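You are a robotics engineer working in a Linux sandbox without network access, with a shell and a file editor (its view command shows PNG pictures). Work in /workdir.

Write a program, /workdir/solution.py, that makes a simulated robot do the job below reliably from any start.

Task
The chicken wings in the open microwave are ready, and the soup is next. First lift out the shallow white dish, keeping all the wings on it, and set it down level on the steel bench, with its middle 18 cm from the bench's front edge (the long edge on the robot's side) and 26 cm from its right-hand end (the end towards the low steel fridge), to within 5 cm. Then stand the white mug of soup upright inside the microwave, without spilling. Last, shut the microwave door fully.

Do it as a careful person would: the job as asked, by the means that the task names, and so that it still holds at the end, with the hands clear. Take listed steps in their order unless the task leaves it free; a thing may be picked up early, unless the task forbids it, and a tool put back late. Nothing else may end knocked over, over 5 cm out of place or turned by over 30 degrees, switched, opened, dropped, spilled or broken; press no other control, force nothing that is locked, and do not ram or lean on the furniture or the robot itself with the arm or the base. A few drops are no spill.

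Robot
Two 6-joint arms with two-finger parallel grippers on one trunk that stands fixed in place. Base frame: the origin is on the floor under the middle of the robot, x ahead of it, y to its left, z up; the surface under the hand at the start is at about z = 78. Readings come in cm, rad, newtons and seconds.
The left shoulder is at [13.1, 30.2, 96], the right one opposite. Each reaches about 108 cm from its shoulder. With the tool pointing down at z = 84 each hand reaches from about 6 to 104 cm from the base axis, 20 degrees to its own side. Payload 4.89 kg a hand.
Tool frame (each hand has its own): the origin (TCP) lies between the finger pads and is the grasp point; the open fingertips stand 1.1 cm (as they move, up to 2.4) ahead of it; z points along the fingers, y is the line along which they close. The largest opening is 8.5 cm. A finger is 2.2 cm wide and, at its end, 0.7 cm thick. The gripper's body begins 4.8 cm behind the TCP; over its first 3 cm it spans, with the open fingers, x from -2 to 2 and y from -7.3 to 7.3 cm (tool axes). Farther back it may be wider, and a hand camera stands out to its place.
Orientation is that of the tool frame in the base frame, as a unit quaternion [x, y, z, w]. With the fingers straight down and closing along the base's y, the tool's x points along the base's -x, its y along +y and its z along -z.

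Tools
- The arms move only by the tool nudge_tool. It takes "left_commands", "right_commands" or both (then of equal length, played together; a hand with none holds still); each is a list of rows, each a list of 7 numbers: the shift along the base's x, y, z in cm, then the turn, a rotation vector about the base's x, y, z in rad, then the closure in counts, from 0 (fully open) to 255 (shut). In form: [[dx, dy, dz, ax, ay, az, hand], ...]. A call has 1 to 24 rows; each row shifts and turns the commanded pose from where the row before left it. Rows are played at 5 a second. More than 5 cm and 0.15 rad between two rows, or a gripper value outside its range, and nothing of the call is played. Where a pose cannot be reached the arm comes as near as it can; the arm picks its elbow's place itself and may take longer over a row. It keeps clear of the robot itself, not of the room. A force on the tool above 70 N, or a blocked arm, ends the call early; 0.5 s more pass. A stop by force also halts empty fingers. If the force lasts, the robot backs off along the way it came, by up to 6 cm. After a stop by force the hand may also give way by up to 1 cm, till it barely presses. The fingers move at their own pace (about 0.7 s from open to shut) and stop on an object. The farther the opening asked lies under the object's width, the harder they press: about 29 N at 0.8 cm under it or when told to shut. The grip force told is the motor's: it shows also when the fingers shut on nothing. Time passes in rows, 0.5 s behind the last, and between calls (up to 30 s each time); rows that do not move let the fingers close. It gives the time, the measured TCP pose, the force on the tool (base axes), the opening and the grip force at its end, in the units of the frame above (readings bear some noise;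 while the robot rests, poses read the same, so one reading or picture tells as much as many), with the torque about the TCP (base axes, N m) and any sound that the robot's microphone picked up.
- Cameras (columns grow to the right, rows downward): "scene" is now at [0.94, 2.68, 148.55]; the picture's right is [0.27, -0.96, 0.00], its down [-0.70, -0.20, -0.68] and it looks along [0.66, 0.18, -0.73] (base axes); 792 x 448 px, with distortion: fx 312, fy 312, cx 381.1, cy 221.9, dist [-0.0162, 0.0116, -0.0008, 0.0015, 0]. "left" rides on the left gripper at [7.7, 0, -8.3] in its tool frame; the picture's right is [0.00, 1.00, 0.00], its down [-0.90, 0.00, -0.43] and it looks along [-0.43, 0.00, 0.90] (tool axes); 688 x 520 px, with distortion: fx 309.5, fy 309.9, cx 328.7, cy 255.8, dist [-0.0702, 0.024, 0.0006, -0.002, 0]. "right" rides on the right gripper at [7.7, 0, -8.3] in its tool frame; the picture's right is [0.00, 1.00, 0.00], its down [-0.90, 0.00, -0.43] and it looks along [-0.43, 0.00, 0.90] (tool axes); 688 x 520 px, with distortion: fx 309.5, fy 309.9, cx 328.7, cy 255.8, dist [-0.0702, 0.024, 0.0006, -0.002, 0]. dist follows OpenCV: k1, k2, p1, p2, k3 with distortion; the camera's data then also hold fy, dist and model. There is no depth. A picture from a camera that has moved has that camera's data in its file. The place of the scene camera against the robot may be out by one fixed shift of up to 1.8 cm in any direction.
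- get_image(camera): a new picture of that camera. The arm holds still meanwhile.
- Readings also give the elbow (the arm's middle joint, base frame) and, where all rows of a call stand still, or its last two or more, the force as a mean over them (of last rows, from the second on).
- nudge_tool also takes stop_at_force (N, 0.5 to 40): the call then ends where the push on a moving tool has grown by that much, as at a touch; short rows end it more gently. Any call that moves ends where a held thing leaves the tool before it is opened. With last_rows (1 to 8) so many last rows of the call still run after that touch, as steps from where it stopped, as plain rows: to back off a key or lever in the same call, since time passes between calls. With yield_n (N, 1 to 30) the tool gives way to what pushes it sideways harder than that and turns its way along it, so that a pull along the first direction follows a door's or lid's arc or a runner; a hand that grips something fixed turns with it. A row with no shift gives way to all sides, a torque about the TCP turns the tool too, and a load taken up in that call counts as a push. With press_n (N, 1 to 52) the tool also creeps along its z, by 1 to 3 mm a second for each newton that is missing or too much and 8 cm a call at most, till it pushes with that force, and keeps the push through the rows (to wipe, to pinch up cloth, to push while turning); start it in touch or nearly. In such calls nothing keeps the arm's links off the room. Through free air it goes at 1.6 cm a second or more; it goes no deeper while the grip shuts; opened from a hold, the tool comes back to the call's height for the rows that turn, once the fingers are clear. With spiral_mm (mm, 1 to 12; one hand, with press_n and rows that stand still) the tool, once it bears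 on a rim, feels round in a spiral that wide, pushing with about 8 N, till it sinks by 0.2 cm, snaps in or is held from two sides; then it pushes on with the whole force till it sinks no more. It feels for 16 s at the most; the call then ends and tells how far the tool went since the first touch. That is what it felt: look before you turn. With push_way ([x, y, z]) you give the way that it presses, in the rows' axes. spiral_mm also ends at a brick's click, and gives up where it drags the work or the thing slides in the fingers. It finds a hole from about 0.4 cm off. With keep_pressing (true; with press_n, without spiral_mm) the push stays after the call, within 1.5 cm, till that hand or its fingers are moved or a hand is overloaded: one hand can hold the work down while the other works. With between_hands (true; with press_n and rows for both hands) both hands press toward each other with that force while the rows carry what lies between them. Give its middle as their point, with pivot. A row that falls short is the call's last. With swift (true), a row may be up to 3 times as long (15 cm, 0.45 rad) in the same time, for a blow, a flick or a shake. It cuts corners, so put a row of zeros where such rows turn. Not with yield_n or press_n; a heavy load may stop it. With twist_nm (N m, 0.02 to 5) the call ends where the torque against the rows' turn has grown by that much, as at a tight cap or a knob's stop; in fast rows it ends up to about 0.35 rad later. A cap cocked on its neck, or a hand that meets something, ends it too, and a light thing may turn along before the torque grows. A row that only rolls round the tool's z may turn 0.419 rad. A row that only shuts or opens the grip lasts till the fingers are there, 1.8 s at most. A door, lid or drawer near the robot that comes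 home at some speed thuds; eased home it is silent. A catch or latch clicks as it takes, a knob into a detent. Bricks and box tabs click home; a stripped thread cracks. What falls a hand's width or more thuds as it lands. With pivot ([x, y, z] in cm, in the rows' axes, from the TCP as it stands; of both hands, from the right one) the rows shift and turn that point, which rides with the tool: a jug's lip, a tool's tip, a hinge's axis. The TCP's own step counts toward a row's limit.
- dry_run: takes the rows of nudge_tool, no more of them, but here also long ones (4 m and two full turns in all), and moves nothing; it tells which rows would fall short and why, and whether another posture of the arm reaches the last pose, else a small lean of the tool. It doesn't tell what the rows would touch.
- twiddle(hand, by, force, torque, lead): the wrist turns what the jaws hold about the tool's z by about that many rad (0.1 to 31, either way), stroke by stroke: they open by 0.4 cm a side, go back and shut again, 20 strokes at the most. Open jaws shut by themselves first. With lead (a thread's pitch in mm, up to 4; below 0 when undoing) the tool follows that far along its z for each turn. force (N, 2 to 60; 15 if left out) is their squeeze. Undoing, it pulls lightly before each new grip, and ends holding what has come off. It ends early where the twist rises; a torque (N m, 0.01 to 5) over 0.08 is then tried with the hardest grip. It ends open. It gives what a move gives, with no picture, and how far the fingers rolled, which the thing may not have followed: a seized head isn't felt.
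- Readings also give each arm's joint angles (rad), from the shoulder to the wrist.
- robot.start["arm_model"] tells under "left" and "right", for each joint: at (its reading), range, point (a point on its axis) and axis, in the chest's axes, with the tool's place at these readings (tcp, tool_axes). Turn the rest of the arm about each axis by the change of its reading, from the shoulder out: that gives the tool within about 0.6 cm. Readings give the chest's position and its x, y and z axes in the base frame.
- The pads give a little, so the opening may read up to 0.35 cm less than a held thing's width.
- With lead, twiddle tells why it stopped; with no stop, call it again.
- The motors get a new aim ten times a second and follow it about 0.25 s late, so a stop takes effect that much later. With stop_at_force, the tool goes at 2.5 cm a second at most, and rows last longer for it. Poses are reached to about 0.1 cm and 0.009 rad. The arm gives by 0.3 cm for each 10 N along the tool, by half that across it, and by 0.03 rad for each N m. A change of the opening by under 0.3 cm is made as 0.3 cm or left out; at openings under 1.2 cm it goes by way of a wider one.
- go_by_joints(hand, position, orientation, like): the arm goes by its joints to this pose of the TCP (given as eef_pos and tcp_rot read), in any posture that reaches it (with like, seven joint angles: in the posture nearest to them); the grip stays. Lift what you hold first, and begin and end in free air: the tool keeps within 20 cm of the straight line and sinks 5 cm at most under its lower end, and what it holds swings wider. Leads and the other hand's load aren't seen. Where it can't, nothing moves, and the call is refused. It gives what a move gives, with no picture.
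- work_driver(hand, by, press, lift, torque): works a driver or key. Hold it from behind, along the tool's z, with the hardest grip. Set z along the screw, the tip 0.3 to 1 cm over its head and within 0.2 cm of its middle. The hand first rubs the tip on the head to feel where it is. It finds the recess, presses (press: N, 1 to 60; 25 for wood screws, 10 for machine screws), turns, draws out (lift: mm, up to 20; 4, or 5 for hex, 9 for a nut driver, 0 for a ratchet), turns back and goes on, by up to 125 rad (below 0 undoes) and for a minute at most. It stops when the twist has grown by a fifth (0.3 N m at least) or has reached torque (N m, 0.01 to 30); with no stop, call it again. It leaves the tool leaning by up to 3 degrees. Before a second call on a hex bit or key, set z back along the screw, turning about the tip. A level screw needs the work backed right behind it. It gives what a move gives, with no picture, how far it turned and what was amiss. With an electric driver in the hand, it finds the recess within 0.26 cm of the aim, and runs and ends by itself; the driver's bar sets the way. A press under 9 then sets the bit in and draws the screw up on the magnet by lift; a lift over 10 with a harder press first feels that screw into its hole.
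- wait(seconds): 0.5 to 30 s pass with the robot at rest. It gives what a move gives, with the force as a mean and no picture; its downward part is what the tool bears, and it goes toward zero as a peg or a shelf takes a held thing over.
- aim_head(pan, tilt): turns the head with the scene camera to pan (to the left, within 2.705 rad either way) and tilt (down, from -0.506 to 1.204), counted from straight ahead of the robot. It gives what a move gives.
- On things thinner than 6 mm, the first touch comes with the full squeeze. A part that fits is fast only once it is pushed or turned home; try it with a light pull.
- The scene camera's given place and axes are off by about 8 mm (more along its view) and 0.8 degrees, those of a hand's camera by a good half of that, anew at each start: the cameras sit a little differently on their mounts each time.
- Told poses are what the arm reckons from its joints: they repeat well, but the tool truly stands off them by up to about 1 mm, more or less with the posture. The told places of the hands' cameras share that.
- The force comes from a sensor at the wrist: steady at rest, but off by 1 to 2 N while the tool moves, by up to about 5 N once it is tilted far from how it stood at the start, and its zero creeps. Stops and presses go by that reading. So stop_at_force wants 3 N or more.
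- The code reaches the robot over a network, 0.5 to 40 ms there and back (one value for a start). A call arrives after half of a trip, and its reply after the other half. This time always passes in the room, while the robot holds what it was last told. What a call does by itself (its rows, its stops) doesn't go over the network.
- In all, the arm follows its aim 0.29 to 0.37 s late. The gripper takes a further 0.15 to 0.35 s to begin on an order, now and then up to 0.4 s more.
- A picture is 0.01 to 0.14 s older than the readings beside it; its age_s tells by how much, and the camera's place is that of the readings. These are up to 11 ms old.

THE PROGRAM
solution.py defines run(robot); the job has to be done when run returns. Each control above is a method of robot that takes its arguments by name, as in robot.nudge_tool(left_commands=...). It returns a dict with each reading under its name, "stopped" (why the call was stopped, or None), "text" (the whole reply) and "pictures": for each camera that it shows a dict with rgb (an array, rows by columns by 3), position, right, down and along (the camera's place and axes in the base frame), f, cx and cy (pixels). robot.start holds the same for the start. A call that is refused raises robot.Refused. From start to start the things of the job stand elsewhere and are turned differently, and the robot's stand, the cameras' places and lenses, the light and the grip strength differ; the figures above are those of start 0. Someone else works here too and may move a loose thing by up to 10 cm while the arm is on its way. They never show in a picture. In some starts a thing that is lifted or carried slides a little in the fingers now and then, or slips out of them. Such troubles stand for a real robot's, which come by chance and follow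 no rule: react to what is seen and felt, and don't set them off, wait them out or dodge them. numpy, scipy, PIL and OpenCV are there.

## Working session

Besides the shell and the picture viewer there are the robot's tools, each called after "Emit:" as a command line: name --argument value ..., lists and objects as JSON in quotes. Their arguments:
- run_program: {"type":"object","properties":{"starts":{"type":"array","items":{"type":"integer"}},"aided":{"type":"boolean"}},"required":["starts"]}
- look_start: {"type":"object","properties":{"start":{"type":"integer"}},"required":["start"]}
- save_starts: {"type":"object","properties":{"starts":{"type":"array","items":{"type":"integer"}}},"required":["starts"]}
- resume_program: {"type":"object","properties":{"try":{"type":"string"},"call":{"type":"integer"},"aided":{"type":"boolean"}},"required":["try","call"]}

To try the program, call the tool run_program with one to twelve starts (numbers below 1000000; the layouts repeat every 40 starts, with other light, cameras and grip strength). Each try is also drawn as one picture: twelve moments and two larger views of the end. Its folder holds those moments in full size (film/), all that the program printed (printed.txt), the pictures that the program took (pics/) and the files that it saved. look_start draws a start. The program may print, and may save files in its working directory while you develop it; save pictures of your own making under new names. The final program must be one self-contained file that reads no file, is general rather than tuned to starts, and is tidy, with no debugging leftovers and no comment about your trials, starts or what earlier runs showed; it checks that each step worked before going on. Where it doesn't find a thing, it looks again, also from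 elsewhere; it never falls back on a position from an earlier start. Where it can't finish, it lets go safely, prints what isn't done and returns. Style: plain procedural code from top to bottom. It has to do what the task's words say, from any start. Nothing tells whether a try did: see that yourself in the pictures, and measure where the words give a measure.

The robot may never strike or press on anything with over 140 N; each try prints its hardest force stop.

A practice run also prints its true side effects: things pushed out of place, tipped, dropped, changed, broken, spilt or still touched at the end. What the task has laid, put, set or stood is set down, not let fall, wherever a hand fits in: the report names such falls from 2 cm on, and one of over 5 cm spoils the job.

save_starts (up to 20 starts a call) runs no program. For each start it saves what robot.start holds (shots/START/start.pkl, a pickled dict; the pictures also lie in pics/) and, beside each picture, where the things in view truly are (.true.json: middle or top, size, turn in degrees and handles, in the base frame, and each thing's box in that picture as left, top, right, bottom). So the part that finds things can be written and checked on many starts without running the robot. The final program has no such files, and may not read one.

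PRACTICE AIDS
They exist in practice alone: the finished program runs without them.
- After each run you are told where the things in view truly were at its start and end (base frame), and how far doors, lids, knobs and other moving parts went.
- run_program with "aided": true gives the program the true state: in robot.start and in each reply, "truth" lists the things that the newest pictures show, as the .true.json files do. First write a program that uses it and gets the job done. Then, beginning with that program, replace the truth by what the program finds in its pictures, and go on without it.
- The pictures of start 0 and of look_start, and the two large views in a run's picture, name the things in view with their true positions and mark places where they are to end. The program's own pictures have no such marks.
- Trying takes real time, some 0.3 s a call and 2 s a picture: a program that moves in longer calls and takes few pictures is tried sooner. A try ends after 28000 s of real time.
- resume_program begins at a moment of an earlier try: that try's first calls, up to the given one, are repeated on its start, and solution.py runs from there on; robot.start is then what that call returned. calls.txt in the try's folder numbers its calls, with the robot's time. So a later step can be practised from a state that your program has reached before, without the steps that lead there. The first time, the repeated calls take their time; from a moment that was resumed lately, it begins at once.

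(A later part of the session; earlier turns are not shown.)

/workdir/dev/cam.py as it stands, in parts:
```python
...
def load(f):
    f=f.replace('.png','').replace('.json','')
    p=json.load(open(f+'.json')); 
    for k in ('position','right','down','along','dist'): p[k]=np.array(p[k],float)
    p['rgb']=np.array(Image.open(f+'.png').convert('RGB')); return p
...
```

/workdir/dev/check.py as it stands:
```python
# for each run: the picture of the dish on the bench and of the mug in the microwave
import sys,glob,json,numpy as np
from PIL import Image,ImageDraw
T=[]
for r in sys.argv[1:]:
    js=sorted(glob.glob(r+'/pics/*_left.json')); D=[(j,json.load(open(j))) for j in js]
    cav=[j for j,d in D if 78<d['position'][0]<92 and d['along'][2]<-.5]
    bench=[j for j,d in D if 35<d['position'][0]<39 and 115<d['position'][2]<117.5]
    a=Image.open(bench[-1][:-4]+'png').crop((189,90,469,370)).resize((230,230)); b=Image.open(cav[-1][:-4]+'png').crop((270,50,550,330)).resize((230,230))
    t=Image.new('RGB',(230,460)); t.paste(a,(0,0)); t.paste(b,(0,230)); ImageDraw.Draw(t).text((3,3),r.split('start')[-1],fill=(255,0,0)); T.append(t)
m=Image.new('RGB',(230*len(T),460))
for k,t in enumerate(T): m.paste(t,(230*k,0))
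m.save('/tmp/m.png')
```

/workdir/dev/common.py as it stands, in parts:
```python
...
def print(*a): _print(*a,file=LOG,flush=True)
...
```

View /tmp/mm.png

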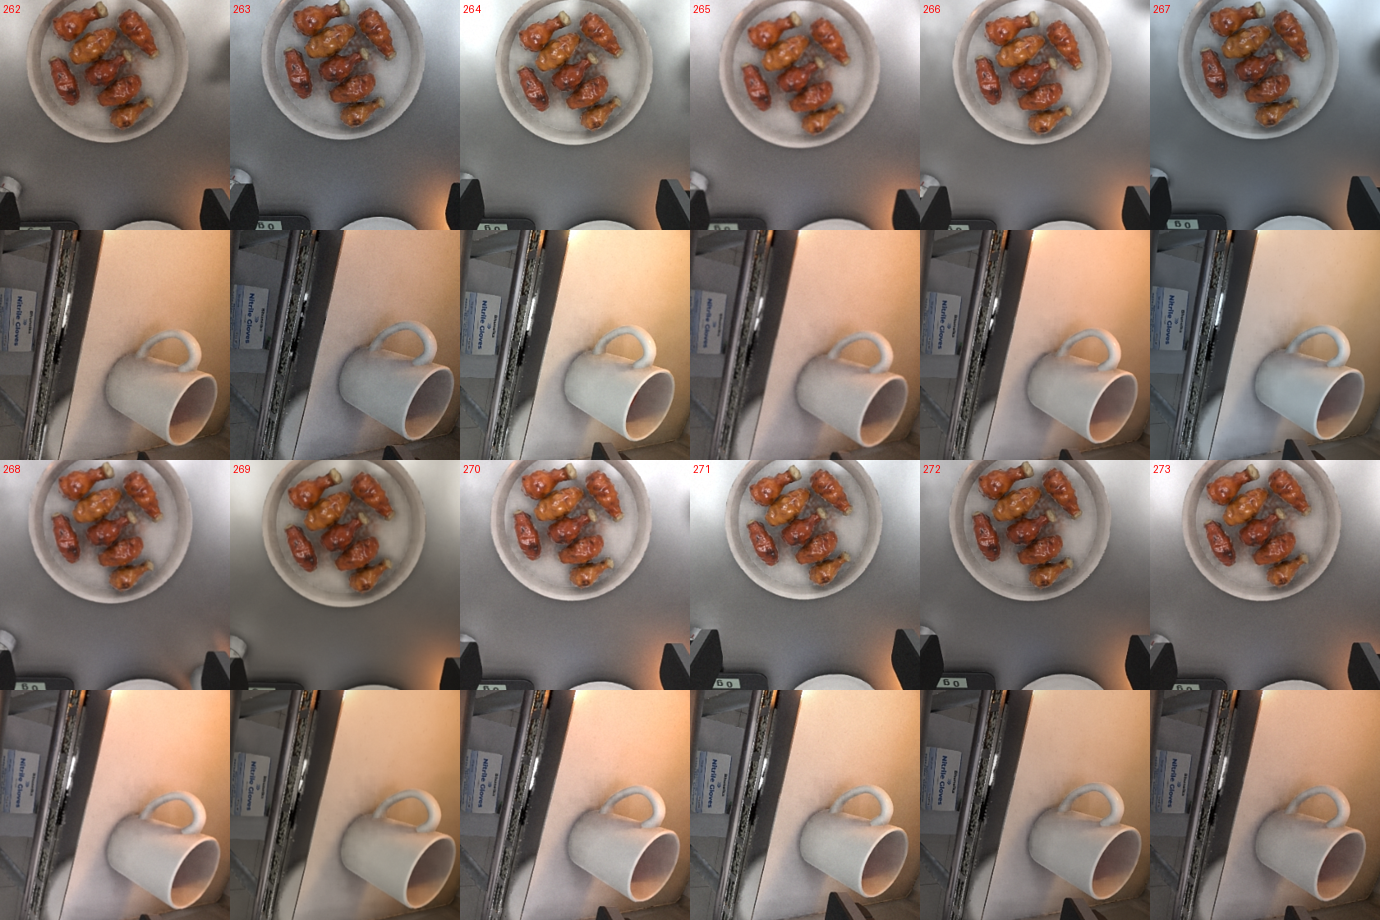

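Emit:
run_program --starts '[274,275,276,277,278,279,280,281,282,283,284,285]'

```text
start 274: the program ran to its end; ended at 276 s after 104 calls; force stops 0; side effects: none; picture: runs/058_start274/film.png
truly, at the start (base frame, cm): wing dish middle [111.3, 31.4, 96.7], turned -90.0 degrees; prep bench top [59.5, 43.0, 78.0], turned -90.0 degrees; mug middle [43.6, 26.4, 82.7], turned -6.0 degrees; microwave top [118.9, 33.8, 95.3], turned -90.0 degrees; microwave door middle [75.4, 52.3, 108.2], turned to 85.0 degrees (shut 0.0, open 105.0)
truly, at the end (base frame, cm): wing dish middle [43.3, 4.6, 79.4], turned -89.0 degrees; prep bench top [59.5, 43.0, 78.0], turned -90.0 degrees; mug middle [106.9, 29.5, 100.1], turned 99.0 degrees; microwave top [118.9, 33.8, 95.3], turned -90.0 degrees; microwave door middle [96.9, 32.3, 108.2], turned to 0.0 degrees (shut 0.0, open 105.0); defrost key middle [96.0, 7.8, 114.8], slid to -0.0 (shut 0.0, open 0.2); half power key middle [96.0, 7.8, 112.8], slid to -0.0 (shut 0.0, open 0.2); number one key middle [96.0, 5.5, 114.1], slid to -0.0 (shut 0.0, open 0.2); medium power key middle [96.0, 7.8, 110.7], slid to -0.0 (shut 0.0, open 0.2); full power key middle [96.0, 7.8, 108.7], slid to -0.0 (shut 0.0, open 0.2); number two key middle [96.0, 3.3, 114.1], slid to -0.0 (shut 0.0, open 0.2); number three key middle [96.0, 5.5, 110.6], slid to -0.0 (shut 0.0, open 0.2); number four key middle [96.0, 3.3, 110.6], slid to -0.0 (shut 0.0, open 0.2); time key middle [96.0, 7.8, 105.9], slid to -0.0 (shut 0.0, open 0.2); number five key middle [96.0, 5.5, 107.1], slid to -0.0 (shut 0.0, open 0.2); number six key middle [96.0, 3.3, 107.1], slid to -0.0 (shut 0.0, open 0.2)
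truly, parts that move: microwave door turns from 0 (shut) to 105 (open) degrees: 85 at the start, -0 to 85 on the way, 0 at the end; defrost key slides from 0 (shut) to 2 (open) mm: -0 at the start, -0 to -0 on the way, -0 at the end; half power key slides from 0 (shut) to 2 (open) mm: -0 at the start, -0 to -0 on the way, -0 at the end; medium power key slides from 0 (shut) to 2 (open) mm: -0 at the start, -0 to -0 on the way, -0 at the end; full power key slides from 0 (shut) to 2 (open) mm: -0 at the start, -0 to -0 on the way, -0 at the end; number one key slides from 0 (shut) to 2 (open) mm: -0 at the start, -0 to -0 on the way, -0 at the end; time key slides from 0 (shut) to 2 (open) mm: -0 at the start, -0 to -0 on the way, -0 at the end; number three key slides from 0 (shut) to 2 (open) mm: -0 at the start, -0 to -0 on the way, -0 at the end
Done: the dish is on the bench, the mug is in the microwave, the door is shut.

start 275: the program ran to its end; ended at 273 s after 104 calls; force stops 0; side effects: none; picture: runs/058_start275/film.png
truly, at the start (base frame, cm): wing dish middle [111.3, 36.4, 96.7], turned -90.0 degrees; prep bench top [59.5, 48.0, 78.0], turned -90.0 degrees; mug middle [37.6, 40.6, 82.7], turned 3.0 degrees; microwave door middle [75.4, 57.3, 108.2], turned to 85.0 degrees (shut 0.0, open 105.0)
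truly, at the end (base frame, cm): wing dish middle [43.4, 9.5, 79.4], turned -84.0 degrees; prep bench top [59.5, 48.0, 78.0], turned -90.0 degrees; mug middle [106.9, 34.5, 100.1], turned 98.0 degrees; microwave top [118.9, 38.8, 95.3], turned -90.0 degrees; microwave door middle [96.9, 37.3, 108.2], turned to 0.0 degrees (shut 0.0, open 105.0); defrost key middle [96.0, 12.8, 114.8], slid to -0.0 (shut 0.0, open 0.2); half power key middle [96.0, 12.8, 112.8], slid to -0.0 (shut 0.0, open 0.2); number one key middle [96.0, 10.5, 114.1], slid to -0.0 (shut 0.0, open 0.2); medium power key middle [96.0, 12.8, 110.7], slid to -0.0 (shut 0.0, open 0.2); full power key middle [96.0, 12.8, 108.7], slid to -0.0 (shut 0.0, open 0.2); number two key middle [96.0, 8.3, 114.1], slid to -0.0 (shut 0.0, open 0.2); number three key middle [96.0, 10.5, 110.6], slid to -0.0 (shut 0.0, open 0.2); number four key middle [96.0, 8.3, 110.6], slid to -0.0 (shut 0.0, open 0.2); time key middle [96.0, 12.8, 105.9], slid to -0.0 (shut 0.0, open 0.2); number five key middle [96.0, 10.5, 107.1], slid to -0.0 (shut 0.0, open 0.2); number six key middle [96.0, 8.3, 107.1], slid to -0.0 (shut 0.0, open 0.2)
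truly, parts that move: microwave door turns from 0 (shut) to 105 (open) degrees: 85 at the start, -0 to 85 on the way, 0 at the end; defrost key slides from 0 (shut) to 2 (open) mm: -0 at the start, -0 to -0 on the way, -0 at the end; half power key slides from 0 (shut) to 2 (open) mm: -0 at the start, -0 to -0 on the way, -0 at the end; medium power key slides from 0 (shut) to 2 (open) mm: -0 at the start, -0 to -0 on the way, -0 at the end; full power key slides from 0 (shut) to 2 (open) mm: -0 at the start, -0 to -0 on the way, -0 at the end; number one key slides from 0 (shut) to 2 (open) mm: -0 at the start, -0 to -0 on the way, -0 at the end; time key slides from 0 (shut) to 2 (open) mm: -0 at the start, -0 to -0 on the way, -0 at the end; number three key slides from 0 (shut) to 2 (open) mm: -0 at the start, -0 to -0 on the way, -0 at the end
Done: the dish is on the bench, the mug is in the microwave, the door is shut.

start 276: the program ran to its end; ended at 312 s after 120 calls; force stops 0; side effects: none; picture: runs/058_start276/film.png
truly, at the start (base frame, cm): wing dish middle [111.3, 31.4, 96.7], turned -90.0 degrees; prep bench top [59.5, 43.0, 78.0], turned -90.0 degrees; mug middle [37.9, 25.0, 82.7], turned 62.0 degrees; microwave door middle [75.4, 52.3, 108.2], turned to 85.0 degrees (shut 0.0, open 105.0)
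truly, at the end (base frame, cm): wing dish middle [43.2, 5.1, 79.4], turned -87.0 degrees; prep bench top [59.5, 43.0, 78.0], turned -90.0 degrees; mug middle [106.7, 29.9, 100.1], turned 98.0 degrees; microwave door middle [96.9, 32.3, 108.2], turned to 0.0 degrees (shut 0.0, open 105.0); defrost key middle [96.0, 7.8, 114.8], slid to -0.0 (shut 0.0, open 0.2); half power key middle [96.0, 7.8, 112.8], slid to -0.0 (shut 0.0, open 0.2); number one key middle [96.0, 5.5, 114.1], slid to -0.0 (shut 0.0, open 0.2); medium power key middle [96.0, 7.8, 110.7], slid to -0.0 (shut 0.0, open 0.2); full power key middle [96.0, 7.8, 108.7], slid to -0.0 (shut 0.0, open 0.2); number two key middle [96.0, 3.3, 114.1], slid to -0.0 (shut 0.0, open 0.2); number three key middle [96.0, 5.5, 110.6], slid to -0.0 (shut 0.0, open 0.2); number four key middle [96.0, 3.3, 110.6], slid to -0.0 (shut 0.0, open 0.2); time key middle [96.0, 7.8, 105.9], slid to -0.0 (shut 0.0, open 0.2); number five key middle [96.0, 5.5, 107.1], slid to -0.0 (shut 0.0, open 0.2); number six key middle [96.0, 3.3, 107.1], slid to -0.0 (shut 0.0, open 0.2); stop key middle [96.0, 7.8, 103.1], slid to -0.0 (shut 0.0, open 0.2)
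truly, parts that move: microwave door turns from 0 (shut) to 105 (open) degrees: 85 at the start, -0 to 85 on the way, 0 at the end; defrost key slides from 0 (shut) to 2 (open) mm: -0 at the start, -0 to -0 on the way, -0 at the end; half power key slides from 0 (shut) to 2 (open) mm: -0 at the start, -0 to -0 on the way, -0 at the end; medium power key slides from 0 (shut) to 2 (open) mm: -0 at the start, -0 to -0 on the way, -0 at the end; full power key slides from 0 (shut) to 2 (open) mm: -0 at the start, -0 to -0 on the way, -0 at the end; time key slides from 0 (shut) to 2 (open) mm: -0 at the start, -0 to -0 on the way, -0 at the end; number one key slides from 0 (shut) to 2 (open) mm: -0 at the start, -0 to -0 on the way, -0 at the end; number three key slides from 0 (shut) to 2 (open) mm: -0 at the start, -0 to -0 on the way, -0 at the end
Done: the dish is on the bench, the mug is in the microwave, the door is shut.

start 277: the program ran to its end; ended at 273 s after 105 calls; force stops 0; side effects: none; picture: runs/058_start277/film.png
truly, at the start (base frame, cm): wing dish middle [111.3, 36.4, 96.7], turned -90.0 degrees; prep bench top [59.5, 48.0, 78.0], turned -90.0 degrees; mug middle [43.6, 40.9, 82.7], turned 65.0 degrees; microwave door middle [75.4, 57.3, 108.2], turned to 85.0 degrees (shut 0.0, open 105.0)
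truly, at the end (base frame, cm): wing dish middle [43.2, 9.8, 79.4], turned -84.0 degrees; prep bench top [59.5, 48.0, 78.0], turned -90.0 degrees; mug middle [107.0, 34.5, 100.1], turned 97.0 degrees; microwave top [118.9, 38.8, 95.3], turned -90.0 degrees; microwave door middle [96.9, 37.3, 108.2], turned to 0.0 degrees (shut 0.0, open 105.0); defrost key middle [96.0, 12.8, 114.8], slid to -0.0 (shut 0.0, open 0.2); half power key middle [96.0, 12.8, 112.8], slid to -0.0 (shut 0.0, open 0.2); number one key middle [96.0, 10.5, 114.1], slid to -0.0 (shut 0.0, open 0.2); medium power key middle [96.0, 12.8, 110.7], slid to -0.0 (shut 0.0, open 0.2); full power key middle [96.0, 12.8, 108.7], slid to -0.0 (shut 0.0, open 0.2); number two key middle [96.0, 8.3, 114.1], slid to -0.0 (shut 0.0, open 0.2); number three key middle [96.0, 10.5, 110.6], slid to -0.0 (shut 0.0, open 0.2); number four key middle [96.0, 8.3, 110.6], slid to -0.0 (shut 0.0, open 0.2); time key middle [96.0, 12.8, 105.9], slid to -0.0 (shut 0.0, open 0.2); number five key middle [96.0, 10.5, 107.1], slid to -0.0 (shut 0.0, open 0.2); number six key middle [96.0, 8.3, 107.1], slid to -0.0 (shut 0.0, open 0.2)
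truly, parts that move: microwave door turns from 0 (shut) to 105 (open) degrees: 85 at the start, -0 to 85 on the way, 0 at the end; medium power key slides from 0 (shut) to 2 (open) mm: -0 at the start, -0 to -0 on the way, -0 at the end; full power key slides from 0 (shut) to 2 (open) mm: -0 at the start, -0 to -0 on the way, -0 at the end; defrost key slides from 0 (shut) to 2 (open) mm: -0 at the start, -0 to -0 on the way, -0 at the end; half power key slides from 0 (shut) to 2 (open) mm: -0 at the start, -0 to -0 on the way, -0 at the end; number one key slides from 0 (shut) to 2 (open) mm: -0 at the start, -0 to -0 on the way, -0 at the end; time key slides from 0 (shut) to 2 (open) mm: -0 at the start, -0 to -0 on the way, -0 at the end; number three key slides from 0 (shut) to 2 (open) mm: -0 at the start, -0 to -0 on the way, -0 at the end
Done: the dish is on the bench, the mug is in the microwave, the door is shut.

start 278: the program ran to its end; ended at 283 s after 104 calls; force stops 0; side effects: none; picture: runs/058_start278/film.png
truly, at the start (base frame, cm): wing dish middle [111.3, 41.4, 96.7], turned -90.0 degrees; prep bench top [59.5, 53.0, 78.0], turned -90.0 degrees; mug middle [36.7, 45.2, 82.7], turned 46.0 degrees; microwave door middle [75.4, 62.3, 108.2], turned to 85.0 degrees (shut 0.0, open 105.0)
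truly, at the end (base frame, cm): wing dish middle [44.2, 15.3, 79.4], turned -80.0 degrees; prep bench top [59.5, 53.0, 78.0], turned -90.0 degrees; mug middle [106.3, 40.3, 100.1], turned 99.0 degrees; microwave door middle [96.9, 42.3, 108.2], turned to 0.0 degrees (shut 0.0, open 105.0); defrost key middle [96.0, 17.8, 114.8], slid to -0.0 (shut 0.0, open 0.2); half power key middle [96.0, 17.8, 112.8], slid to -0.0 (shut 0.0, open 0.2); number one key middle [96.0, 15.5, 114.1], slid to -0.0 (shut 0.0, open 0.2); medium power key middle [96.0, 17.8, 110.7], slid to -0.0 (shut 0.0, open 0.2); full power key middle [96.0, 17.8, 108.7], slid to -0.0 (shut 0.0, open 0.2); number two key middle [96.0, 13.3, 114.1], slid to -0.0 (shut 0.0, open 0.2); number three key middle [96.0, 15.5, 110.6], slid to -0.0 (shut 0.0, open 0.2); number four key middle [96.0, 13.3, 110.6], slid to -0.0 (shut 0.0, open 0.2); time key middle [96.0, 17.8, 105.9], slid to -0.0 (shut 0.0, open 0.2); number five key middle [96.0, 15.5, 107.1], slid to -0.0 (shut 0.0, open 0.2); number six key middle [96.0, 13.3, 107.1], slid to -0.0 (shut 0.0, open 0.2); stop key middle [96.0, 17.8, 103.1], slid to -0.0 (shut 0.0, open 0.2)
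truly, parts that move: microwave door turns from 0 (shut) to 105 (open) degrees: 85 at the start, -0 to 85 on the way, 0 at the end; defrost key slides from 0 (shut) to 2 (open) mm: -0 at the start, -0 to -0 on the way, -0 at the end; half power key slides from 0 (shut) to 2 (open) mm: -0 at the start, -0 to -0 on the way, -0 at the end; medium power key slides from 0 (shut) to 2 (open) mm: -0 at the start, -0 to -0 on the way, -0 at the end; full power key slides from 0 (shut) to 2 (open) mm: -0 at the start, -0 to -0 on the way, -0 at the end; number one key slides from 0 (shut) to 2 (open) mm: -0 at the start, -0 to -0 on the way, -0 at the end; number three key slides from 0 (shut) to 2 (open) mm: -0 at the start, -0 to -0 on the way, -0 at the end; time key slides from 0 (shut) to 2 (open) mm: -0 at the start, -0 to -0 on the way, -0 at the end
Done: the dish is on the bench, the mug is in the microwave, the door is shut.

start 279: the program ran to its end; ended at 284 s after 105 calls; force stops 0; side effects: none; picture: runs/058_start279/film.png
truly, at the start (base frame, cm): wing dish middle [111.2, 31.4, 96.7], turned -90.0 degrees; prep bench top [59.5, 43.0, 78.0], turned -90.0 degrees; mug middle [40.4, 32.1, 82.7], turned 146.0 degrees; microwave top [118.9, 33.8, 95.3], turned -90.0 degrees; microwave door middle [75.4, 52.3, 108.2], turned to 85.0 degrees (shut 0.0, open 105.0)
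truly, at the end (base frame, cm): wing dish middle [42.9, 5.5, 79.4], turned -86.0 degrees; prep bench top [59.5, 43.0, 78.0], turned -90.0 degrees; mug middle [106.7, 30.1, 100.1], turned 98.0 degrees; microwave door middle [96.9, 32.4, 108.2], turned to 0.0 degrees (shut 0.0, open 105.0); defrost key middle [96.0, 7.8, 114.8], slid to -0.0 (shut 0.0, open 0.2); half power key middle [96.0, 7.8, 112.8], slid to -0.0 (shut 0.0, open 0.2); number one key middle [96.0, 5.5, 114.1], slid to -0.0 (shut 0.0, open 0.2); medium power key middle [96.0, 7.8, 110.7], slid to -0.0 (shut 0.0, open 0.2); full power key middle [96.0, 7.8, 108.7], slid to -0.0 (shut 0.0, open 0.2); number two key middle [96.0, 3.3, 114.1], slid to -0.0 (shut 0.0, open 0.2); number three key middle [96.0, 5.5, 110.6], slid to -0.0 (shut 0.0, open 0.2); number four key middle [96.0, 3.3, 110.6], slid to -0.0 (shut 0.0, open 0.2); time key middle [96.0, 7.8, 105.9], slid to -0.0 (shut 0.0, open 0.2); number five key middle [96.0, 5.5, 107.1], slid to -0.0 (shut 0.0, open 0.2); number six key middle [96.0, 3.3, 107.1], slid to -0.0 (shut 0.0, open 0.2); stop key middle [96.0, 7.8, 103.1], slid to -0.0 (shut 0.0, open 0.2)
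truly, parts that move: microwave door turns from 0 (shut) to 105 (open) degrees: 85 at the start, -0 to 85 on the way, 0 at the end; defrost key slides from 0 (shut) to 2 (open) mm: -0 at the start, -0 to -0 on the way, -0 at the end; half power key slides from 0 (shut) to 2 (open) mm: -0 at the start, -0 to -0 on the way, -0 at the end; medium power key slides from 0 (shut) to 2 (open) mm: -0 at the start, -0 to -0 on the way, -0 at the end; full power key slides from 0 (shut) to 2 (open) mm: -0 at the start, -0 to -0 on the way, -0 at the end; number one key slides from 0 (shut) to 2 (open) mm: -0 at the start, -0 to -0 on the way, -0 at the end; time key slides from 0 (shut) to 2 (open) mm: -0 at the start, -0 to -0 on the way, -0 at the end; number three key slides from 0 (shut) to 2 (open) mm: -0 at the start, -0 to -0 on the way, -0 at the end
Done: the dish is on the bench, the mug is in the microwave, the door is shut.

start 280: the program ran to its end; ended at 272 s after 105 calls; force stops 0; side effects: none; picture: runs/058_start280/film.png
truly, at the start (base frame, cm): wing dish middle [111.2, 36.4, 96.7], turned -90.0 degrees; prep bench top [59.5, 48.0, 78.0], turned -90.0 degrees; mug middle [39.5, 30.9, 82.7], turned 42.0 degrees; microwave door middle [75.4, 57.3, 108.2], turned to 85.0 degrees (shut 0.0, open 105.0)
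truly, at the end (base frame, cm): wing dish middle [42.4, 9.9, 79.4], turned -84.0 degrees; prep bench top [59.5, 48.0, 78.0], turned -90.0 degrees; mug middle [106.7, 34.7, 100.1], turned 98.0 degrees; microwave top [118.9, 38.8, 95.3], turned -90.0 degrees; microwave door middle [96.9, 37.4, 108.2], turned to 0.0 degrees (shut 0.0, open 105.0); defrost key middle [96.0, 12.8, 114.8], slid to -0.0 (shut 0.0, open 0.2); half power key middle [96.0, 12.8, 112.8], slid to -0.0 (shut 0.0, open 0.2); number one key middle [96.0, 10.5, 114.1], slid to -0.0 (shut 0.0, open 0.2); medium power key middle [96.0, 12.8, 110.7], slid to -0.0 (shut 0.0, open 0.2); full power key middle [96.0, 12.8, 108.7], slid to -0.0 (shut 0.0, open 0.2); number two key middle [96.0, 8.3, 114.1], slid to -0.0 (shut 0.0, open 0.2); number three key middle [96.0, 10.5, 110.6], slid to -0.0 (shut 0.0, open 0.2); number four key middle [96.0, 8.3, 110.6], slid to -0.0 (shut 0.0, open 0.2); time key middle [96.0, 12.8, 105.9], slid to -0.0 (shut 0.0, open 0.2); number five key middle [96.0, 10.5, 107.1], slid to -0.0 (shut 0.0, open 0.2); number six key middle [96.0, 8.3, 107.1], slid to -0.0 (shut 0.0, open 0.2)
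truly, parts that move: microwave door turns from 0 (shut) to 105 (open) degrees: 85 at the start, -0 to 85 on the way, 0 at the end; defrost key slides from 0 (shut) to 2 (open) mm: -0 at the start, -0 to -0 on the way, -0 at the end; half power key slides from 0 (shut) to 2 (open) mm: -0 at the start, -0 to -0 on the way, -0 at the end; medium power key slides from 0 (shut) to 2 (open) mm: -0 at the start, -0 to -0 on the way, -0 at the end; full power key slides from 0 (shut) to 2 (open) mm: -0 at the start, -0 to -0 on the way, -0 at the end; number one key slides from 0 (shut) to 2 (open) mm: -0 at the start, -0 to -0 on the way, -0 at the end; time key slides from 0 (shut) to 2 (open) mm: -0 at the start, -0 to -0 on the way, -0 at the end; number three key slides from 0 (shut) to 2 (open) mm: -0 at the start, -0 to -0 on the way, -0 at the end
Done: the dish is on the bench, the mug is in the microwave, the door is shut.

start 281: the program ran to its end; ended at 284 s after 105 calls; force stops 0; side effects: none; picture: runs/058_start281/film.png
truly, at the start (base frame, cm): wing dish middle [111.3, 31.4, 96.7], turned -90.0 degrees; prep bench top [59.5, 43.0, 78.0], turned -90.0 degrees; mug middle [40.4, 30.7, 82.7], turned 124.0 degrees; microwave door middle [75.4, 52.3, 108.2], turned to 85.0 degrees (shut 0.0, open 105.0)
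truly, at the end (base frame, cm): wing dish middle [42.4, 5.0, 79.4], turned -88.0 degrees; prep bench top [59.5, 43.0, 78.0], turned -90.0 degrees; mug middle [106.9, 29.9, 100.1], turned 95.0 degrees; microwave top [118.9, 33.8, 95.3], turned -90.0 degrees; microwave door middle [96.9, 32.3, 108.2], turned to 0.0 degrees (shut 0.0, open 105.0); defrost key middle [96.0, 7.8, 114.8], slid to -0.0 (shut 0.0, open 0.2); half power key middle [96.0, 7.8, 112.8], slid to -0.0 (shut 0.0, open 0.2); number one key middle [96.0, 5.5, 114.1], slid to -0.0 (shut 0.0, open 0.2); medium power key middle [96.0, 7.8, 110.7], slid to -0.0 (shut 0.0, open 0.2); full power key middle [96.0, 7.8, 108.7], slid to -0.0 (shut 0.0, open 0.2); number two key middle [96.0, 3.3, 114.1], slid to -0.0 (shut 0.0, open 0.2); number three key middle [96.0, 5.5, 110.6], slid to -0.0 (shut 0.0, open 0.2); number four key middle [96.0, 3.3, 110.6], slid to -0.0 (shut 0.0, open 0.2); time key middle [96.0, 7.8, 105.9], slid to -0.0 (shut 0.0, open 0.2); number five key middle [96.0, 5.5, 107.1], slid to -0.0 (shut 0.0, open 0.2); number six key middle [96.0, 3.3, 107.1], slid to -0.0 (shut 0.0, open 0.2)
truly, parts that move: microwave door turns from 0 (shut) to 105 (open) degrees: 85 at the start, -0 to 85 on the way, 0 at the end; defrost key slides from 0 (shut) to 2 (open) mm: -0 at the start, -0 to -0 on the way, -0 at the end; half power key slides from 0 (shut) to 2 (open) mm: -0 at the start, -0 to -0 on the way, -0 at the end; medium power key slides from 0 (shut) to 2 (open) mm: -0 at the start, -0 to -0 on the way, -0 at the end; full power key slides from 0 (shut) to 2 (open) mm: -0 at the start, -0 to -0 on the way, -0 at the end; number one key slides from 0 (shut) to 2 (open) mm: -0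 at the start, -0 to -0 on the way, -0 at the end; time key slides from 0 (shut) to 2 (open) mm: -0 at the start, -0 to -0 on the way, -0 at the end; number three key slides from 0 (shut) to 2 (open) mm: -0 at the start, -0 to -0 on the way, -0 at the end
Done: the dish is on the bench, the mug is in the microwave, the door is shut.

start 282: the program ran to its end; ended at 284 s after 107 calls; force stops 0; side effects: none; picture: runs/058_start282/film.png
truly, at the start (base frame, cm): wing dish middle [111.3, 31.4, 96.7], turned -90.0 degrees; prep bench top [59.5, 43.0, 78.0], turned -90.0 degrees; mug middle [45.4, 24.9, 82.7], turned -152.0 degrees; microwave door middle [75.4, 52.3, 108.2], turned to 85.0 degrees (shut 0.0, open 105.0); dial middle [64.0, -15.0, 82.8], turned to 0.0 degrees (shut 0.0, open 355.0); kitchen timer middle [64.0, -15.0, 79.7], turned -110.0 degrees
truly, at the end (base frame, cm): wing dish middle [43.7, 4.8, 79.4], turned -89.0 degrees; prep bench top [59.5, 43.0, 78.0], turned -90.0 degrees; mug middle [106.9, 29.7, 100.1], turned 98.0 degrees; microwave top [118.9, 33.8, 95.3], turned -90.0 degrees; microwave door middle [96.9, 32.3, 108.2], turned to 0.0 degrees (shut 0.0, open 105.0); defrost key middle [96.0, 7.8, 114.8], slid to -0.0 (shut 0.0, open 0.2); half power key middle [96.0, 7.8, 112.8], slid to -0.0 (shut 0.0, open 0.2); number one key middle [96.0, 5.5, 114.1], slid to -0.0 (shut 0.0, open 0.2); medium power key middle [96.0, 7.8, 110.7], slid to -0.0 (shut 0.0, open 0.2); number two key middle [96.0, 3.3, 114.1], slid to -0.0 (shut 0.0, open 0.2); full power key middle [96.0, 7.8, 108.7], slid to -0.0 (shut 0.0, open 0.2); number three key middle [96.0, 5.5, 110.6], slid to -0.0 (shut 0.0, open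 0.2); number four key middle [96.0, 3.3, 110.6], slid to -0.0 (shut 0.0, open 0.2); time key middle [96.0, 7.8, 105.9], slid to -0.0 (shut 0.0, open 0.2); number five key middle [96.0, 5.5, 107.1], slid to -0.0 (shut 0.0, open 0.2); number six key middle [96.0, 3.3, 107.1], slid to -0.0 (shut 0.0, open 0.2)
truly, parts that move: microwave door turns from 0 (shut) to 105 (open) degrees: 85 at the start, -0 to 85 on the way, 0 at the end; dial turns from 0 (shut) to 355 (open) degrees: 0 at the start, 0 to 0 on the way, 0 at the end; defrost key slides from 0 (shut) to 2 (open) mm: -0 at the start, -0 to -0 on the way, -0 at the end; half power key slides from 0 (shut) to 2 (open) mm: -0 at the start, -0 to -0 on the way, -0 at the end; medium power key slides from 0 (shut) to 2 (open) mm: -0 at the start, -0 to -0 on the way, -0 at the end; full power key slides from 0 (shut) to 2 (open) mm: -0 at the start, -0 to -0 on the way, -0 at the end; number one key slides from 0 (shut) to 2 (open) mm: -0 at the start, -0 to -0 on the way, -0 at the end; time key slides from 0 (shut) to 2 (open) mm: -0 at the start, -0 to -0 on the way, -0 at the end
Done: the dish is on the bench, the mug is in the microwave, the door is shut.

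start 283: the program ran to its end; ended at 276 s after 104 calls; force stops 0; side effects: none; picture: runs/058_start283/film.png
truly, at the start (base frame, cm): wing dish middle [111.3, 51.4, 96.7], turned -90.0 degrees; prep bench top [59.5, 63.0, 78.0], turned -90.0 degrees; mug middle [27.3, 71.4, 82.7], turned 91.0 degrees; microwave door middle [75.4, 72.3, 108.2], turned to 85.0 degrees (shut 0.0, open 105.0)
truly, at the end (base frame, cm): wing dish middle [42.7, 25.4, 79.4], turned -67.0 degrees; prep bench top [59.5, 63.0, 78.0], turned -90.0 degrees; mug middle [106.2, 49.9, 100.1], turned 107.0 degrees; microwave door middle [96.9, 52.3, 108.2], turned to 0.0 degrees (shut 0.0, open 105.0); defrost key middle [96.0, 27.8, 114.8], slid to -0.0 (shut 0.0, open 0.2); half power key middle [96.0, 27.8, 112.8], slid to -0.0 (shut 0.0, open 0.2); number one key middle [96.0, 25.5, 114.1], slid to -0.0 (shut 0.0, open 0.2); medium power key middle [96.0, 27.8, 110.7], slid to -0.0 (shut 0.0, open 0.2); full power key middle [96.0, 27.8, 108.7], slid to -0.0 (shut 0.0, open 0.2); number two key middle [96.0, 23.3, 114.1], slid to -0.0 (shut 0.0, open 0.2); number three key middle [96.0, 25.5, 110.6], slid to -0.0 (shut 0.0, open 0.2); number four key middle [96.0, 23.3, 110.6], slid to -0.0 (shut 0.0, open 0.2); time key middle [96.0, 27.8, 105.9], slid to -0.0 (shut 0.0, open 0.2); number five key middle [96.0, 25.5, 107.1], slid to -0.0 (shut 0.0, open 0.2); number six key middle [96.0, 23.3, 107.1], slid to -0.0 (shut 0.0, open 0.2); stop key middle [96.0, 27.8, 103.1], slid to -0.0 (shut 0.0, open 0.2)
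truly, parts that move: microwave door turns from 0 (shut) to 105 (open) degrees: 85 at the start, -0 to 85 on the way, 0 at the end; dial turns from 0 (shut) to 355 (open) degrees: 0 at the start, 0 to 0 on the way, 0 at the end; defrost key slides from 0 (shut) to 2 (open) mm: -0 at the start, -0 to -0 on the way, -0 at the end; number one key slides from 0 (shut) to 2 (open) mm: -0 at the start, -0 to -0 on the way, -0 at the end; half power key slides from 0 (shut) to 2 (open) mm: -0 at the start, -0 to -0 on the way, -0 at the end; number two key slides from 0 (shut) to 2 (open) mm: -0 at the start, -0 to -0 on the way, -0 at the end; medium power key slides from 0 (shut) to 2 (open) mm: -0 at the start, -0 to -0 on the way, -0 at the end; number three key slides from 0 (shut) to 2 (open) mm: -0 at the start, -0 to -0 on the way, -0 at the end
Done: the dish is on the bench, the mug is in the microwave, the door is shut.

start 284: the program ran to its end; ended at 279 s after 105 calls; force stops 0; side effects: none; picture: runs/058_start284/film.png
truly, at the start (base frame, cm): wing dish middle [111.3, 41.4, 96.7], turned -90.0 degrees; prep bench top [59.5, 53.0, 78.0], turned -90.0 degrees; mug middle [46.3, 48.1, 82.7], turned 82.0 degrees; microwave door middle [75.4, 62.3, 108.2], turned to 85.0 degrees (shut 0.0, open 105.0)
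truly, at the end (base frame, cm): wing dish middle [43.5, 15.1, 79.4], turned -78.0 degrees; prep bench top [59.5, 53.0, 78.0], turned -90.0 degrees; mug middle [106.9, 39.7, 100.1], turned 98.0 degrees; microwave top [118.9, 43.8, 95.3], turned -90.0 degrees; microwave door middle [96.9, 42.3, 108.2], turned to 0.0 degrees (shut 0.0, open 105.0); defrost key middle [96.0, 17.8, 114.8], slid to -0.0 (shut 0.0, open 0.2); half power key middle [96.0, 17.8, 112.8], slid to -0.0 (shut 0.0, open 0.2); number one key middle [96.0, 15.5, 114.1], slid to -0.0 (shut 0.0, open 0.2); medium power key middle [96.0, 17.8, 110.7], slid to -0.0 (shut 0.0, open 0.2); full power key middle [96.0, 17.8, 108.7], slid to -0.0 (shut 0.0, open 0.2); number two key middle [96.0, 13.3, 114.1], slid to -0.0 (shut 0.0, open 0.2); number three key middle [96.0, 15.5, 110.6], slid to -0.0 (shut 0.0, open 0.2); number four key middle [96.0, 13.3, 110.6], slid to -0.0 (shut 0.0, open 0.2); time key middle [96.0, 17.8, 105.9], slid to -0.0 (shut 0.0, open 0.2); number five key middle [96.0, 15.5, 107.1], slid to -0.0 (shut 0.0, open 0.2); number six key middle [96.0, 13.3, 107.1], slid to -0.0 (shut 0.0, open 0.2)
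truly, parts that move: microwave door turns from 0 (shut) to 105 (open) degrees: 85 at the start, -0 to 85 on the way, 0 at the end; defrost key slides from 0 (shut) to 2 (open) mm: -0 at the start, -0 to -0 on the way, -0 at the end; half power key slides from 0 (shut) to 2 (open) mm: -0 at the start, -0 to -0 on the way, -0 at the end; medium power key slides from 0 (shut) to 2 (open) mm: -0 at the start, -0 to -0 on the way, -0 at the end; full power key slides from 0 (shut) to 2 (open) mm: -0 at the start, -0 to -0 on the way, -0 at the end; number one key slides from 0 (shut) to 2 (open) mm: -0 at the start, -0 to -0 on the way, -0 at the end; number three key slides from 0 (shut) to 2 (open) mm: -0 at the start, -0 to -0 on the way, -0 at the end; time key slides from 0 (shut) to 2 (open) mm: -0 at the start, -0 to -0 on the way, -0 at the end
Done: the dish is on the bench, the mug is in the microwave, the door is shut.

start 285: the program ran to its end; ended at 313 s after 120 calls; force stops 0; side effects: none; picture: runs/058_start285/film.png
truly, at the start (base frame, cm): wing dish middle [111.3, 31.4, 96.7], turned -90.0 degrees; prep bench top [59.5, 43.0, 78.0], turned -90.0 degrees; mug middle [30.8, 24.5, 82.7], turned 27.0 degrees; microwave door middle [75.4, 52.3, 108.2], turned to 85.0 degrees (shut 0.0, open 105.0)
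truly, at the end (base frame, cm): wing dish middle [43.0, 4.6, 79.4], turned -89.0 degrees; prep bench top [59.5, 43.0, 78.0], turned -90.0 degrees; mug middle [106.8, 29.8, 100.1], turned 98.0 degrees; microwave top [118.9, 33.8, 95.3], turned -90.0 degrees; microwave door middle [96.9, 32.3, 108.2], turned to 0.0 degrees (shut 0.0, open 105.0); defrost key middle [96.0, 7.8, 114.8], slid to -0.0 (shut 0.0, open 0.2); half power key middle [96.0, 7.8, 112.8], slid to -0.0 (shut 0.0, open 0.2); number one key middle [96.0, 5.5, 114.1], slid to -0.0 (shut 0.0, open 0.2); medium power key middle [96.0, 7.8, 110.7], slid to -0.0 (shut 0.0, open 0.2); full power key middle [96.0, 7.8, 108.7], slid to -0.0 (shut 0.0, open 0.2); number two key middle [96.0, 3.3, 114.1], slid to -0.0 (shut 0.0, open 0.2); number three key middle [96.0, 5.5, 110.6], slid to -0.0 (shut 0.0, open 0.2); number four key middle [96.0, 3.3, 110.6], slid to -0.0 (shut 0.0, open 0.2); time key middle [96.0, 7.8, 105.9], slid to -0.0 (shut 0.0, open 0.2); number five key middle [96.0, 5.5, 107.1], slid to -0.0 (shut 0.0, open 0.2); number six key middle [96.0, 3.3, 107.1], slid to -0.0 (shut 0.0, open 0.2)
truly, parts that move: microwave door turns from 0 (shut) to 105 (open) degrees: 85 at the start, -0 to 85 on the way, 0 at the end; half power key slides from 0 (shut) to 2 (open) mm: -0 at the start, -0 to -0 on the way, -0 at the end; defrost key slides from 0 (shut) to 2 (open) mm: -0 at the start, -0 to -0 on the way, -0 at the end; medium power key slides from 0 (shut) to 2 (open) mm: -0 at the start, -0 to -0 on the way, -0 at the end; full power key slides from 0 (shut) to 2 (open) mm: -0 at the start, -0 to -0 on the way, -0 at the end; time key slides from 0 (shut) to 2 (open) mm: -0 at the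 start, -0 to -0 on the way, -0 at the end; number one key slides from 0 (shut) to 2 (open) mm: -0 at the start, -0 to -0 on the way, -0 at the end; number three key slides from 0 (shut) to 2 (open) mm: -0 at the start, -0 to -0 on the way, -0 at the end
Done: the dish is on the bench, the mug is in the microwave, the door is shut.
```

```bash
cd /workdir && python3 dev/check.py runs/058_start27[4-9] && cp /tmp/m.png /tmp/m1.png && python3 dev/check.py runs/058_start28[0-5] && python3 -c "
from PIL import Image
a=Image.open('/tmp/m1.png');b=Image.open('/tmp/m.png');m=Image.new('RGB',(a.width,a.height*2));m.paste(a,(0,0));m.paste(b,(0,a.height));m.save('/tmp/mm.png')"; for s in 276 285; do echo == $s; awk 'NR>20&&NR<66{printf "%s:%.1f%s ", $1, $2-p, substr($4,1,1)} {p=$2}' runs/058_start$s/calls.txt; echo; done; md5sum solution.py runs/057_start262/solution.py runs/058_start285/solution.py; grep -n -E "open\(|import |DBG|truth|start [0-9]" solution.py; python3 - <<'E'
import numpy as np
D=[(42.4,9.3,48),(43.1,4.4,43),(43,15.6,53),(44.1,9.4,48),(42.5,5.1,43),(43,4.4,43),(43.3,5,43),(42.9,15.3,53),(41.9,5.3,43),(43.2,15.3,53),(43.8,5,43),(42.1,15.2,53),(43.3,4.6,43),(43.4,9.5,48),(43.2,5.1,43),(43.2,9.8,48),(44.2,15.3,53),(42.9,5.5,43),(42.4,9.9,48),(42.4,5,43),(43.7,4.8,43),(42.7,25.4,63),(43.5,15.1,53),(43,4.6,43)]
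print(len(D),max(np.hypot(x-42.5,y-b+38) for x,y,b in D))
E
```

```text
== 276
21:0.0g 22:3.0n 23:0.0g 24:2.7n 25:0.0g 26:4.8n 27:0.0g 28:4.3n 29:3.8n 30:0.0g 31:1.5n 32:3.2n 33:2.1n 34:1.6n 35:2.7n 36:1.1n 37:1.6n 38:2.1n 39:1.0n 40:4.3n 41:4.2n 42:0.0g 43:4.7n 44:4.2n 45:0.0g 46:1.5n 47:3.3n 48:1.8n 49:1.7n 50:1.0n 51:2.4n 52:2.3n 53:2.2n 54:2.7n 55:1.9n 56:2.0n 57:1.3n 58:4.0n 59:4.1n 60:0.0g 61:5.2n 62:4.9n 63:1.8g 64:4.6n 65:4.7n 
== 285
21:0.0g 22:5.6n 23:0.1g 24:5.3n 25:4.9n 26:1.9g 27:4.7n 28:4.7n 29:1.9n 30:0.0g 31:2.0n 32:3.7n 33:1.1n 34:2.1n 35:2.4n 36:5.5n 37:2.7n 38:2.3n 39:2.1n 40:3.1n 41:1.5n 42:2.3n 43:4.5n 44:1.7n 45:3.1n 46:4.7n 47:4.7n 48:1.9g 49:3.3n 50:3.3n 51:0.0g 52:2.9n 53:0.0g 54:2.7n 55:0.0g 56:5.1n 57:0.0g 58:3.6n 59:3.3n 60:0.0g 61:1.5n 62:3.5n 63:1.9n 64:1.9n 65:1.1n 
0c4ef55bbb7f0af3e041f837ac54c2ca  solution.py
0c4ef55bbb7f0af3e041f837ac54c2ca  runs/057_start262/solution.py
0c4ef55bbb7f0af3e041f837ac54c2ca  runs/058_start285/solution.py
7:from types import SimpleNamespace
9:import cv2
10:import numpy as np
11:from scipy.ndimage import map_coordinates
12:from scipy.optimize import least_squares
13:from scipy.spatial.transform import Rotation
24 1.7262676501632093
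```

View /tmp/mm.png

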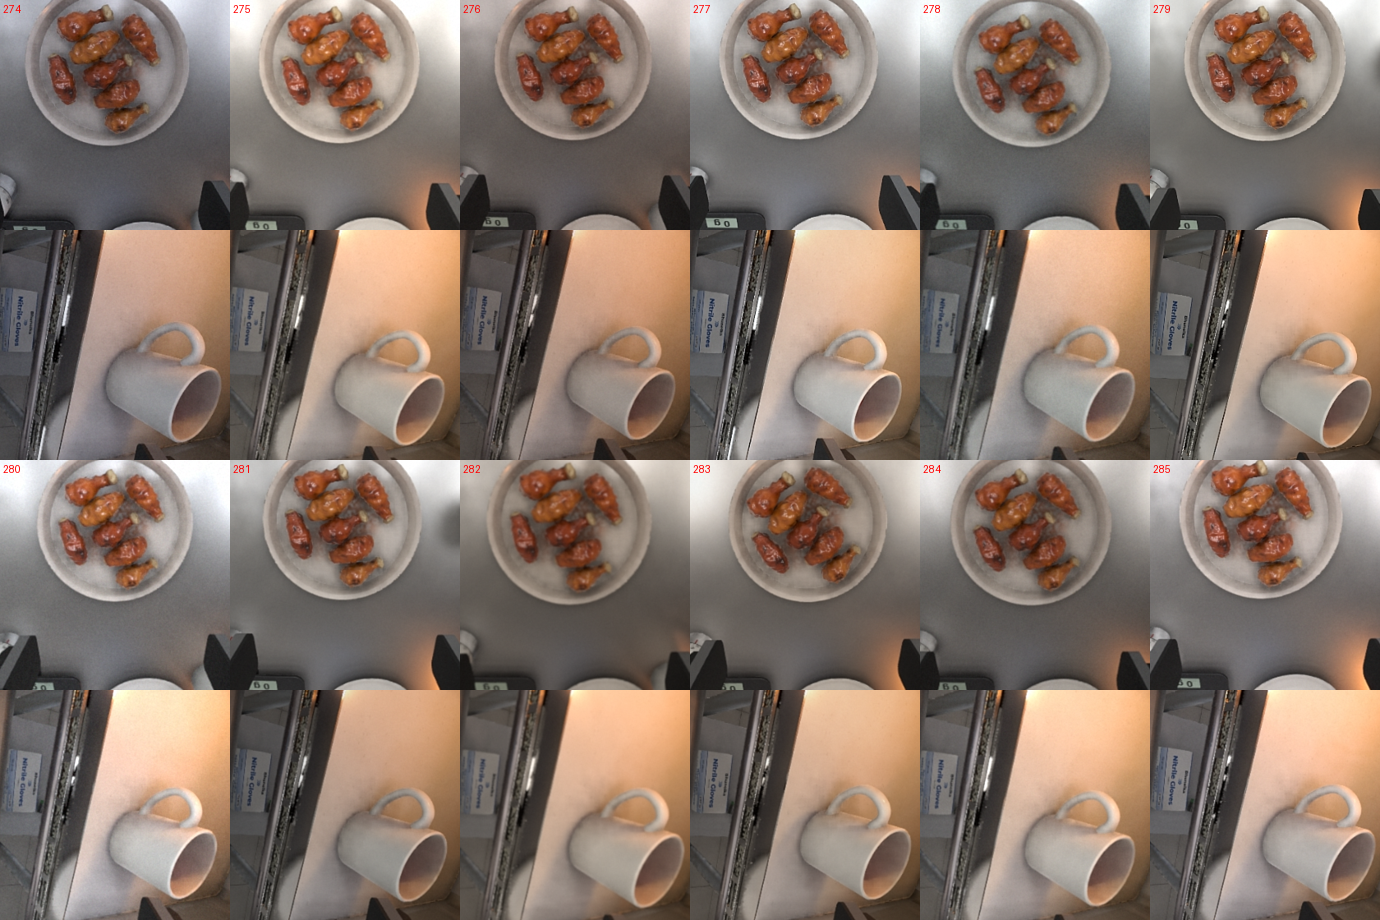

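View /workdir/runs/058_start285/film.png

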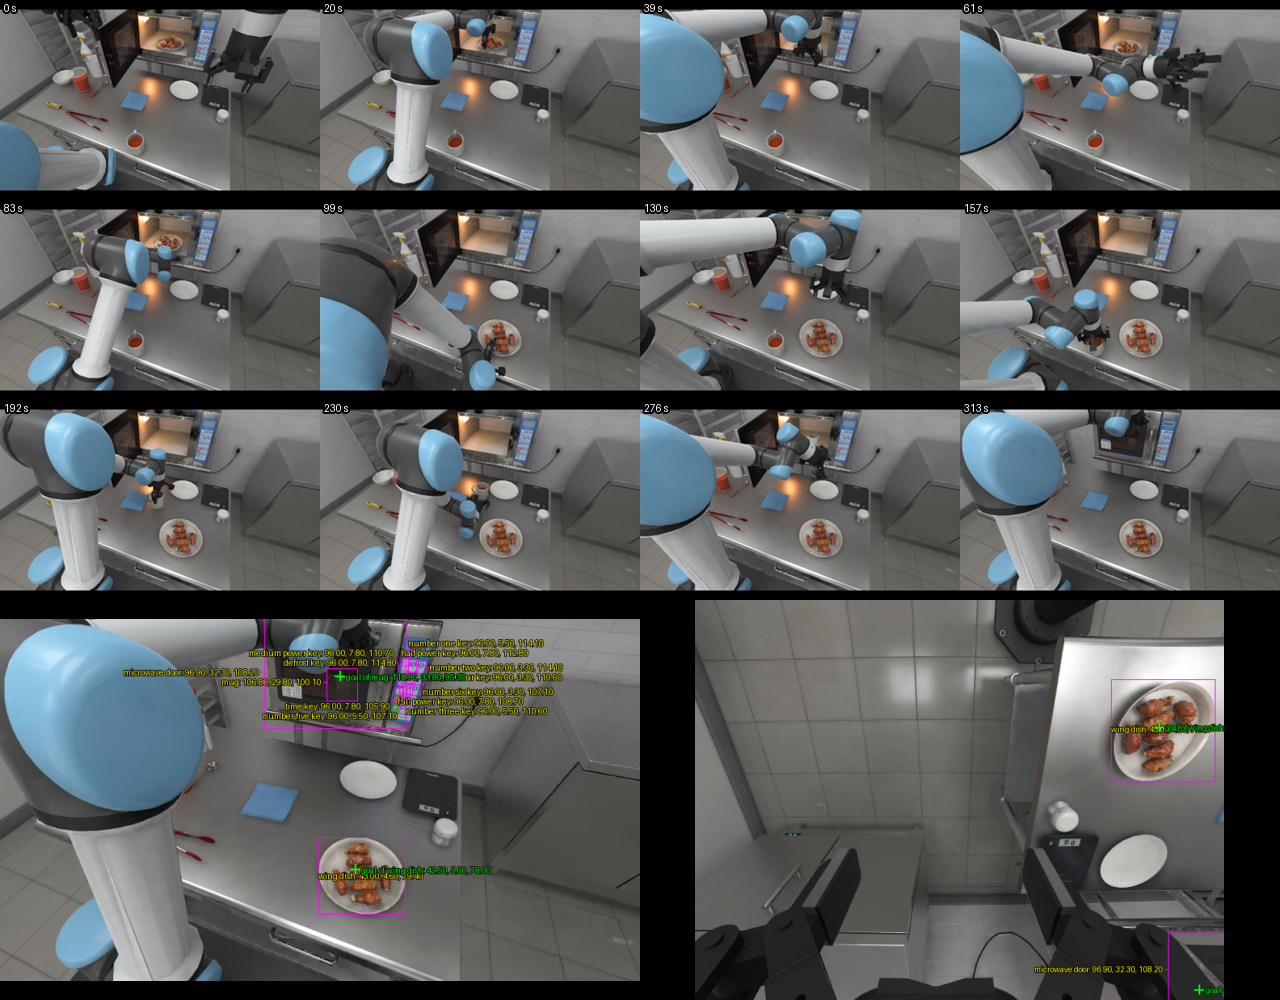

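```bash
cd /workdir && awk 'NR>57{printf "%s:%.1f%s ", $1, $2-p, substr($4,1,1)} {p=$2}' runs/058_start285/calls.txt; echo; python3 - <<'E'
import glob,json
for j in sorted(glob.glob('runs/058_start285/pics/*_left.json'))[9:]:
    d=json.load(open(j)); print(j[-13:-10],[round(x) for x in d['position']],end='; ')
E
md5sum solution.py
```

```text
58:3.6n 59:3.3n 60:0.0g 61:1.5n 62:3.5n 63:1.9n 64:1.9n 65:1.1n 66:1.7n 67:2.1n 68:1.1n 69:3.3n 70:3.3n 71:0.0g 72:3.6n 73:3.3n 74:0.0g 75:1.5n 76:3.3n 77:2.1n 78:1.7n 79:3.3n 80:2.1n 81:2.1n 82:2.1n 83:2.2n 84:1.9n 85:2.1n 86:1.3n 87:4.9n 88:5.0n 89:1.8g 90:4.7n 91:4.7n 92:4.7n 93:0.1g 94:2.6n 95:3.3n 96:2.1n 97:1.7n 98:3.3n 99:5.1n 100:3.3n 101:1.9n 102:0.9n 103:3.7n 104:4.3n 105:4.7n 106:4.7n 107:1.9g 108:4.9n 109:4.9n 110:0.0g 111:5.9n 112:0.0g 113:2.3n 114:3.5n 115:2.0n 116:2.5n 117:5.5n 118:4.1n 119:4.6n 120:1.9n 
040 [75, 17, 109]; 070 [36, 5, 116]; 072 [52, 22, 118]; 074 [29, 15, 126]; 077 [29, 25, 112]; 080 [23, 20, 103]; 094 [30, 25, 112]; 097 [23, 20, 103]; 120 [63, 23, 104]; 141 [81, 35, 117]; 143 [43, 23, 112]; 0c4ef55bbb7f0af3e041f837ac54c2ca  solution.py
```

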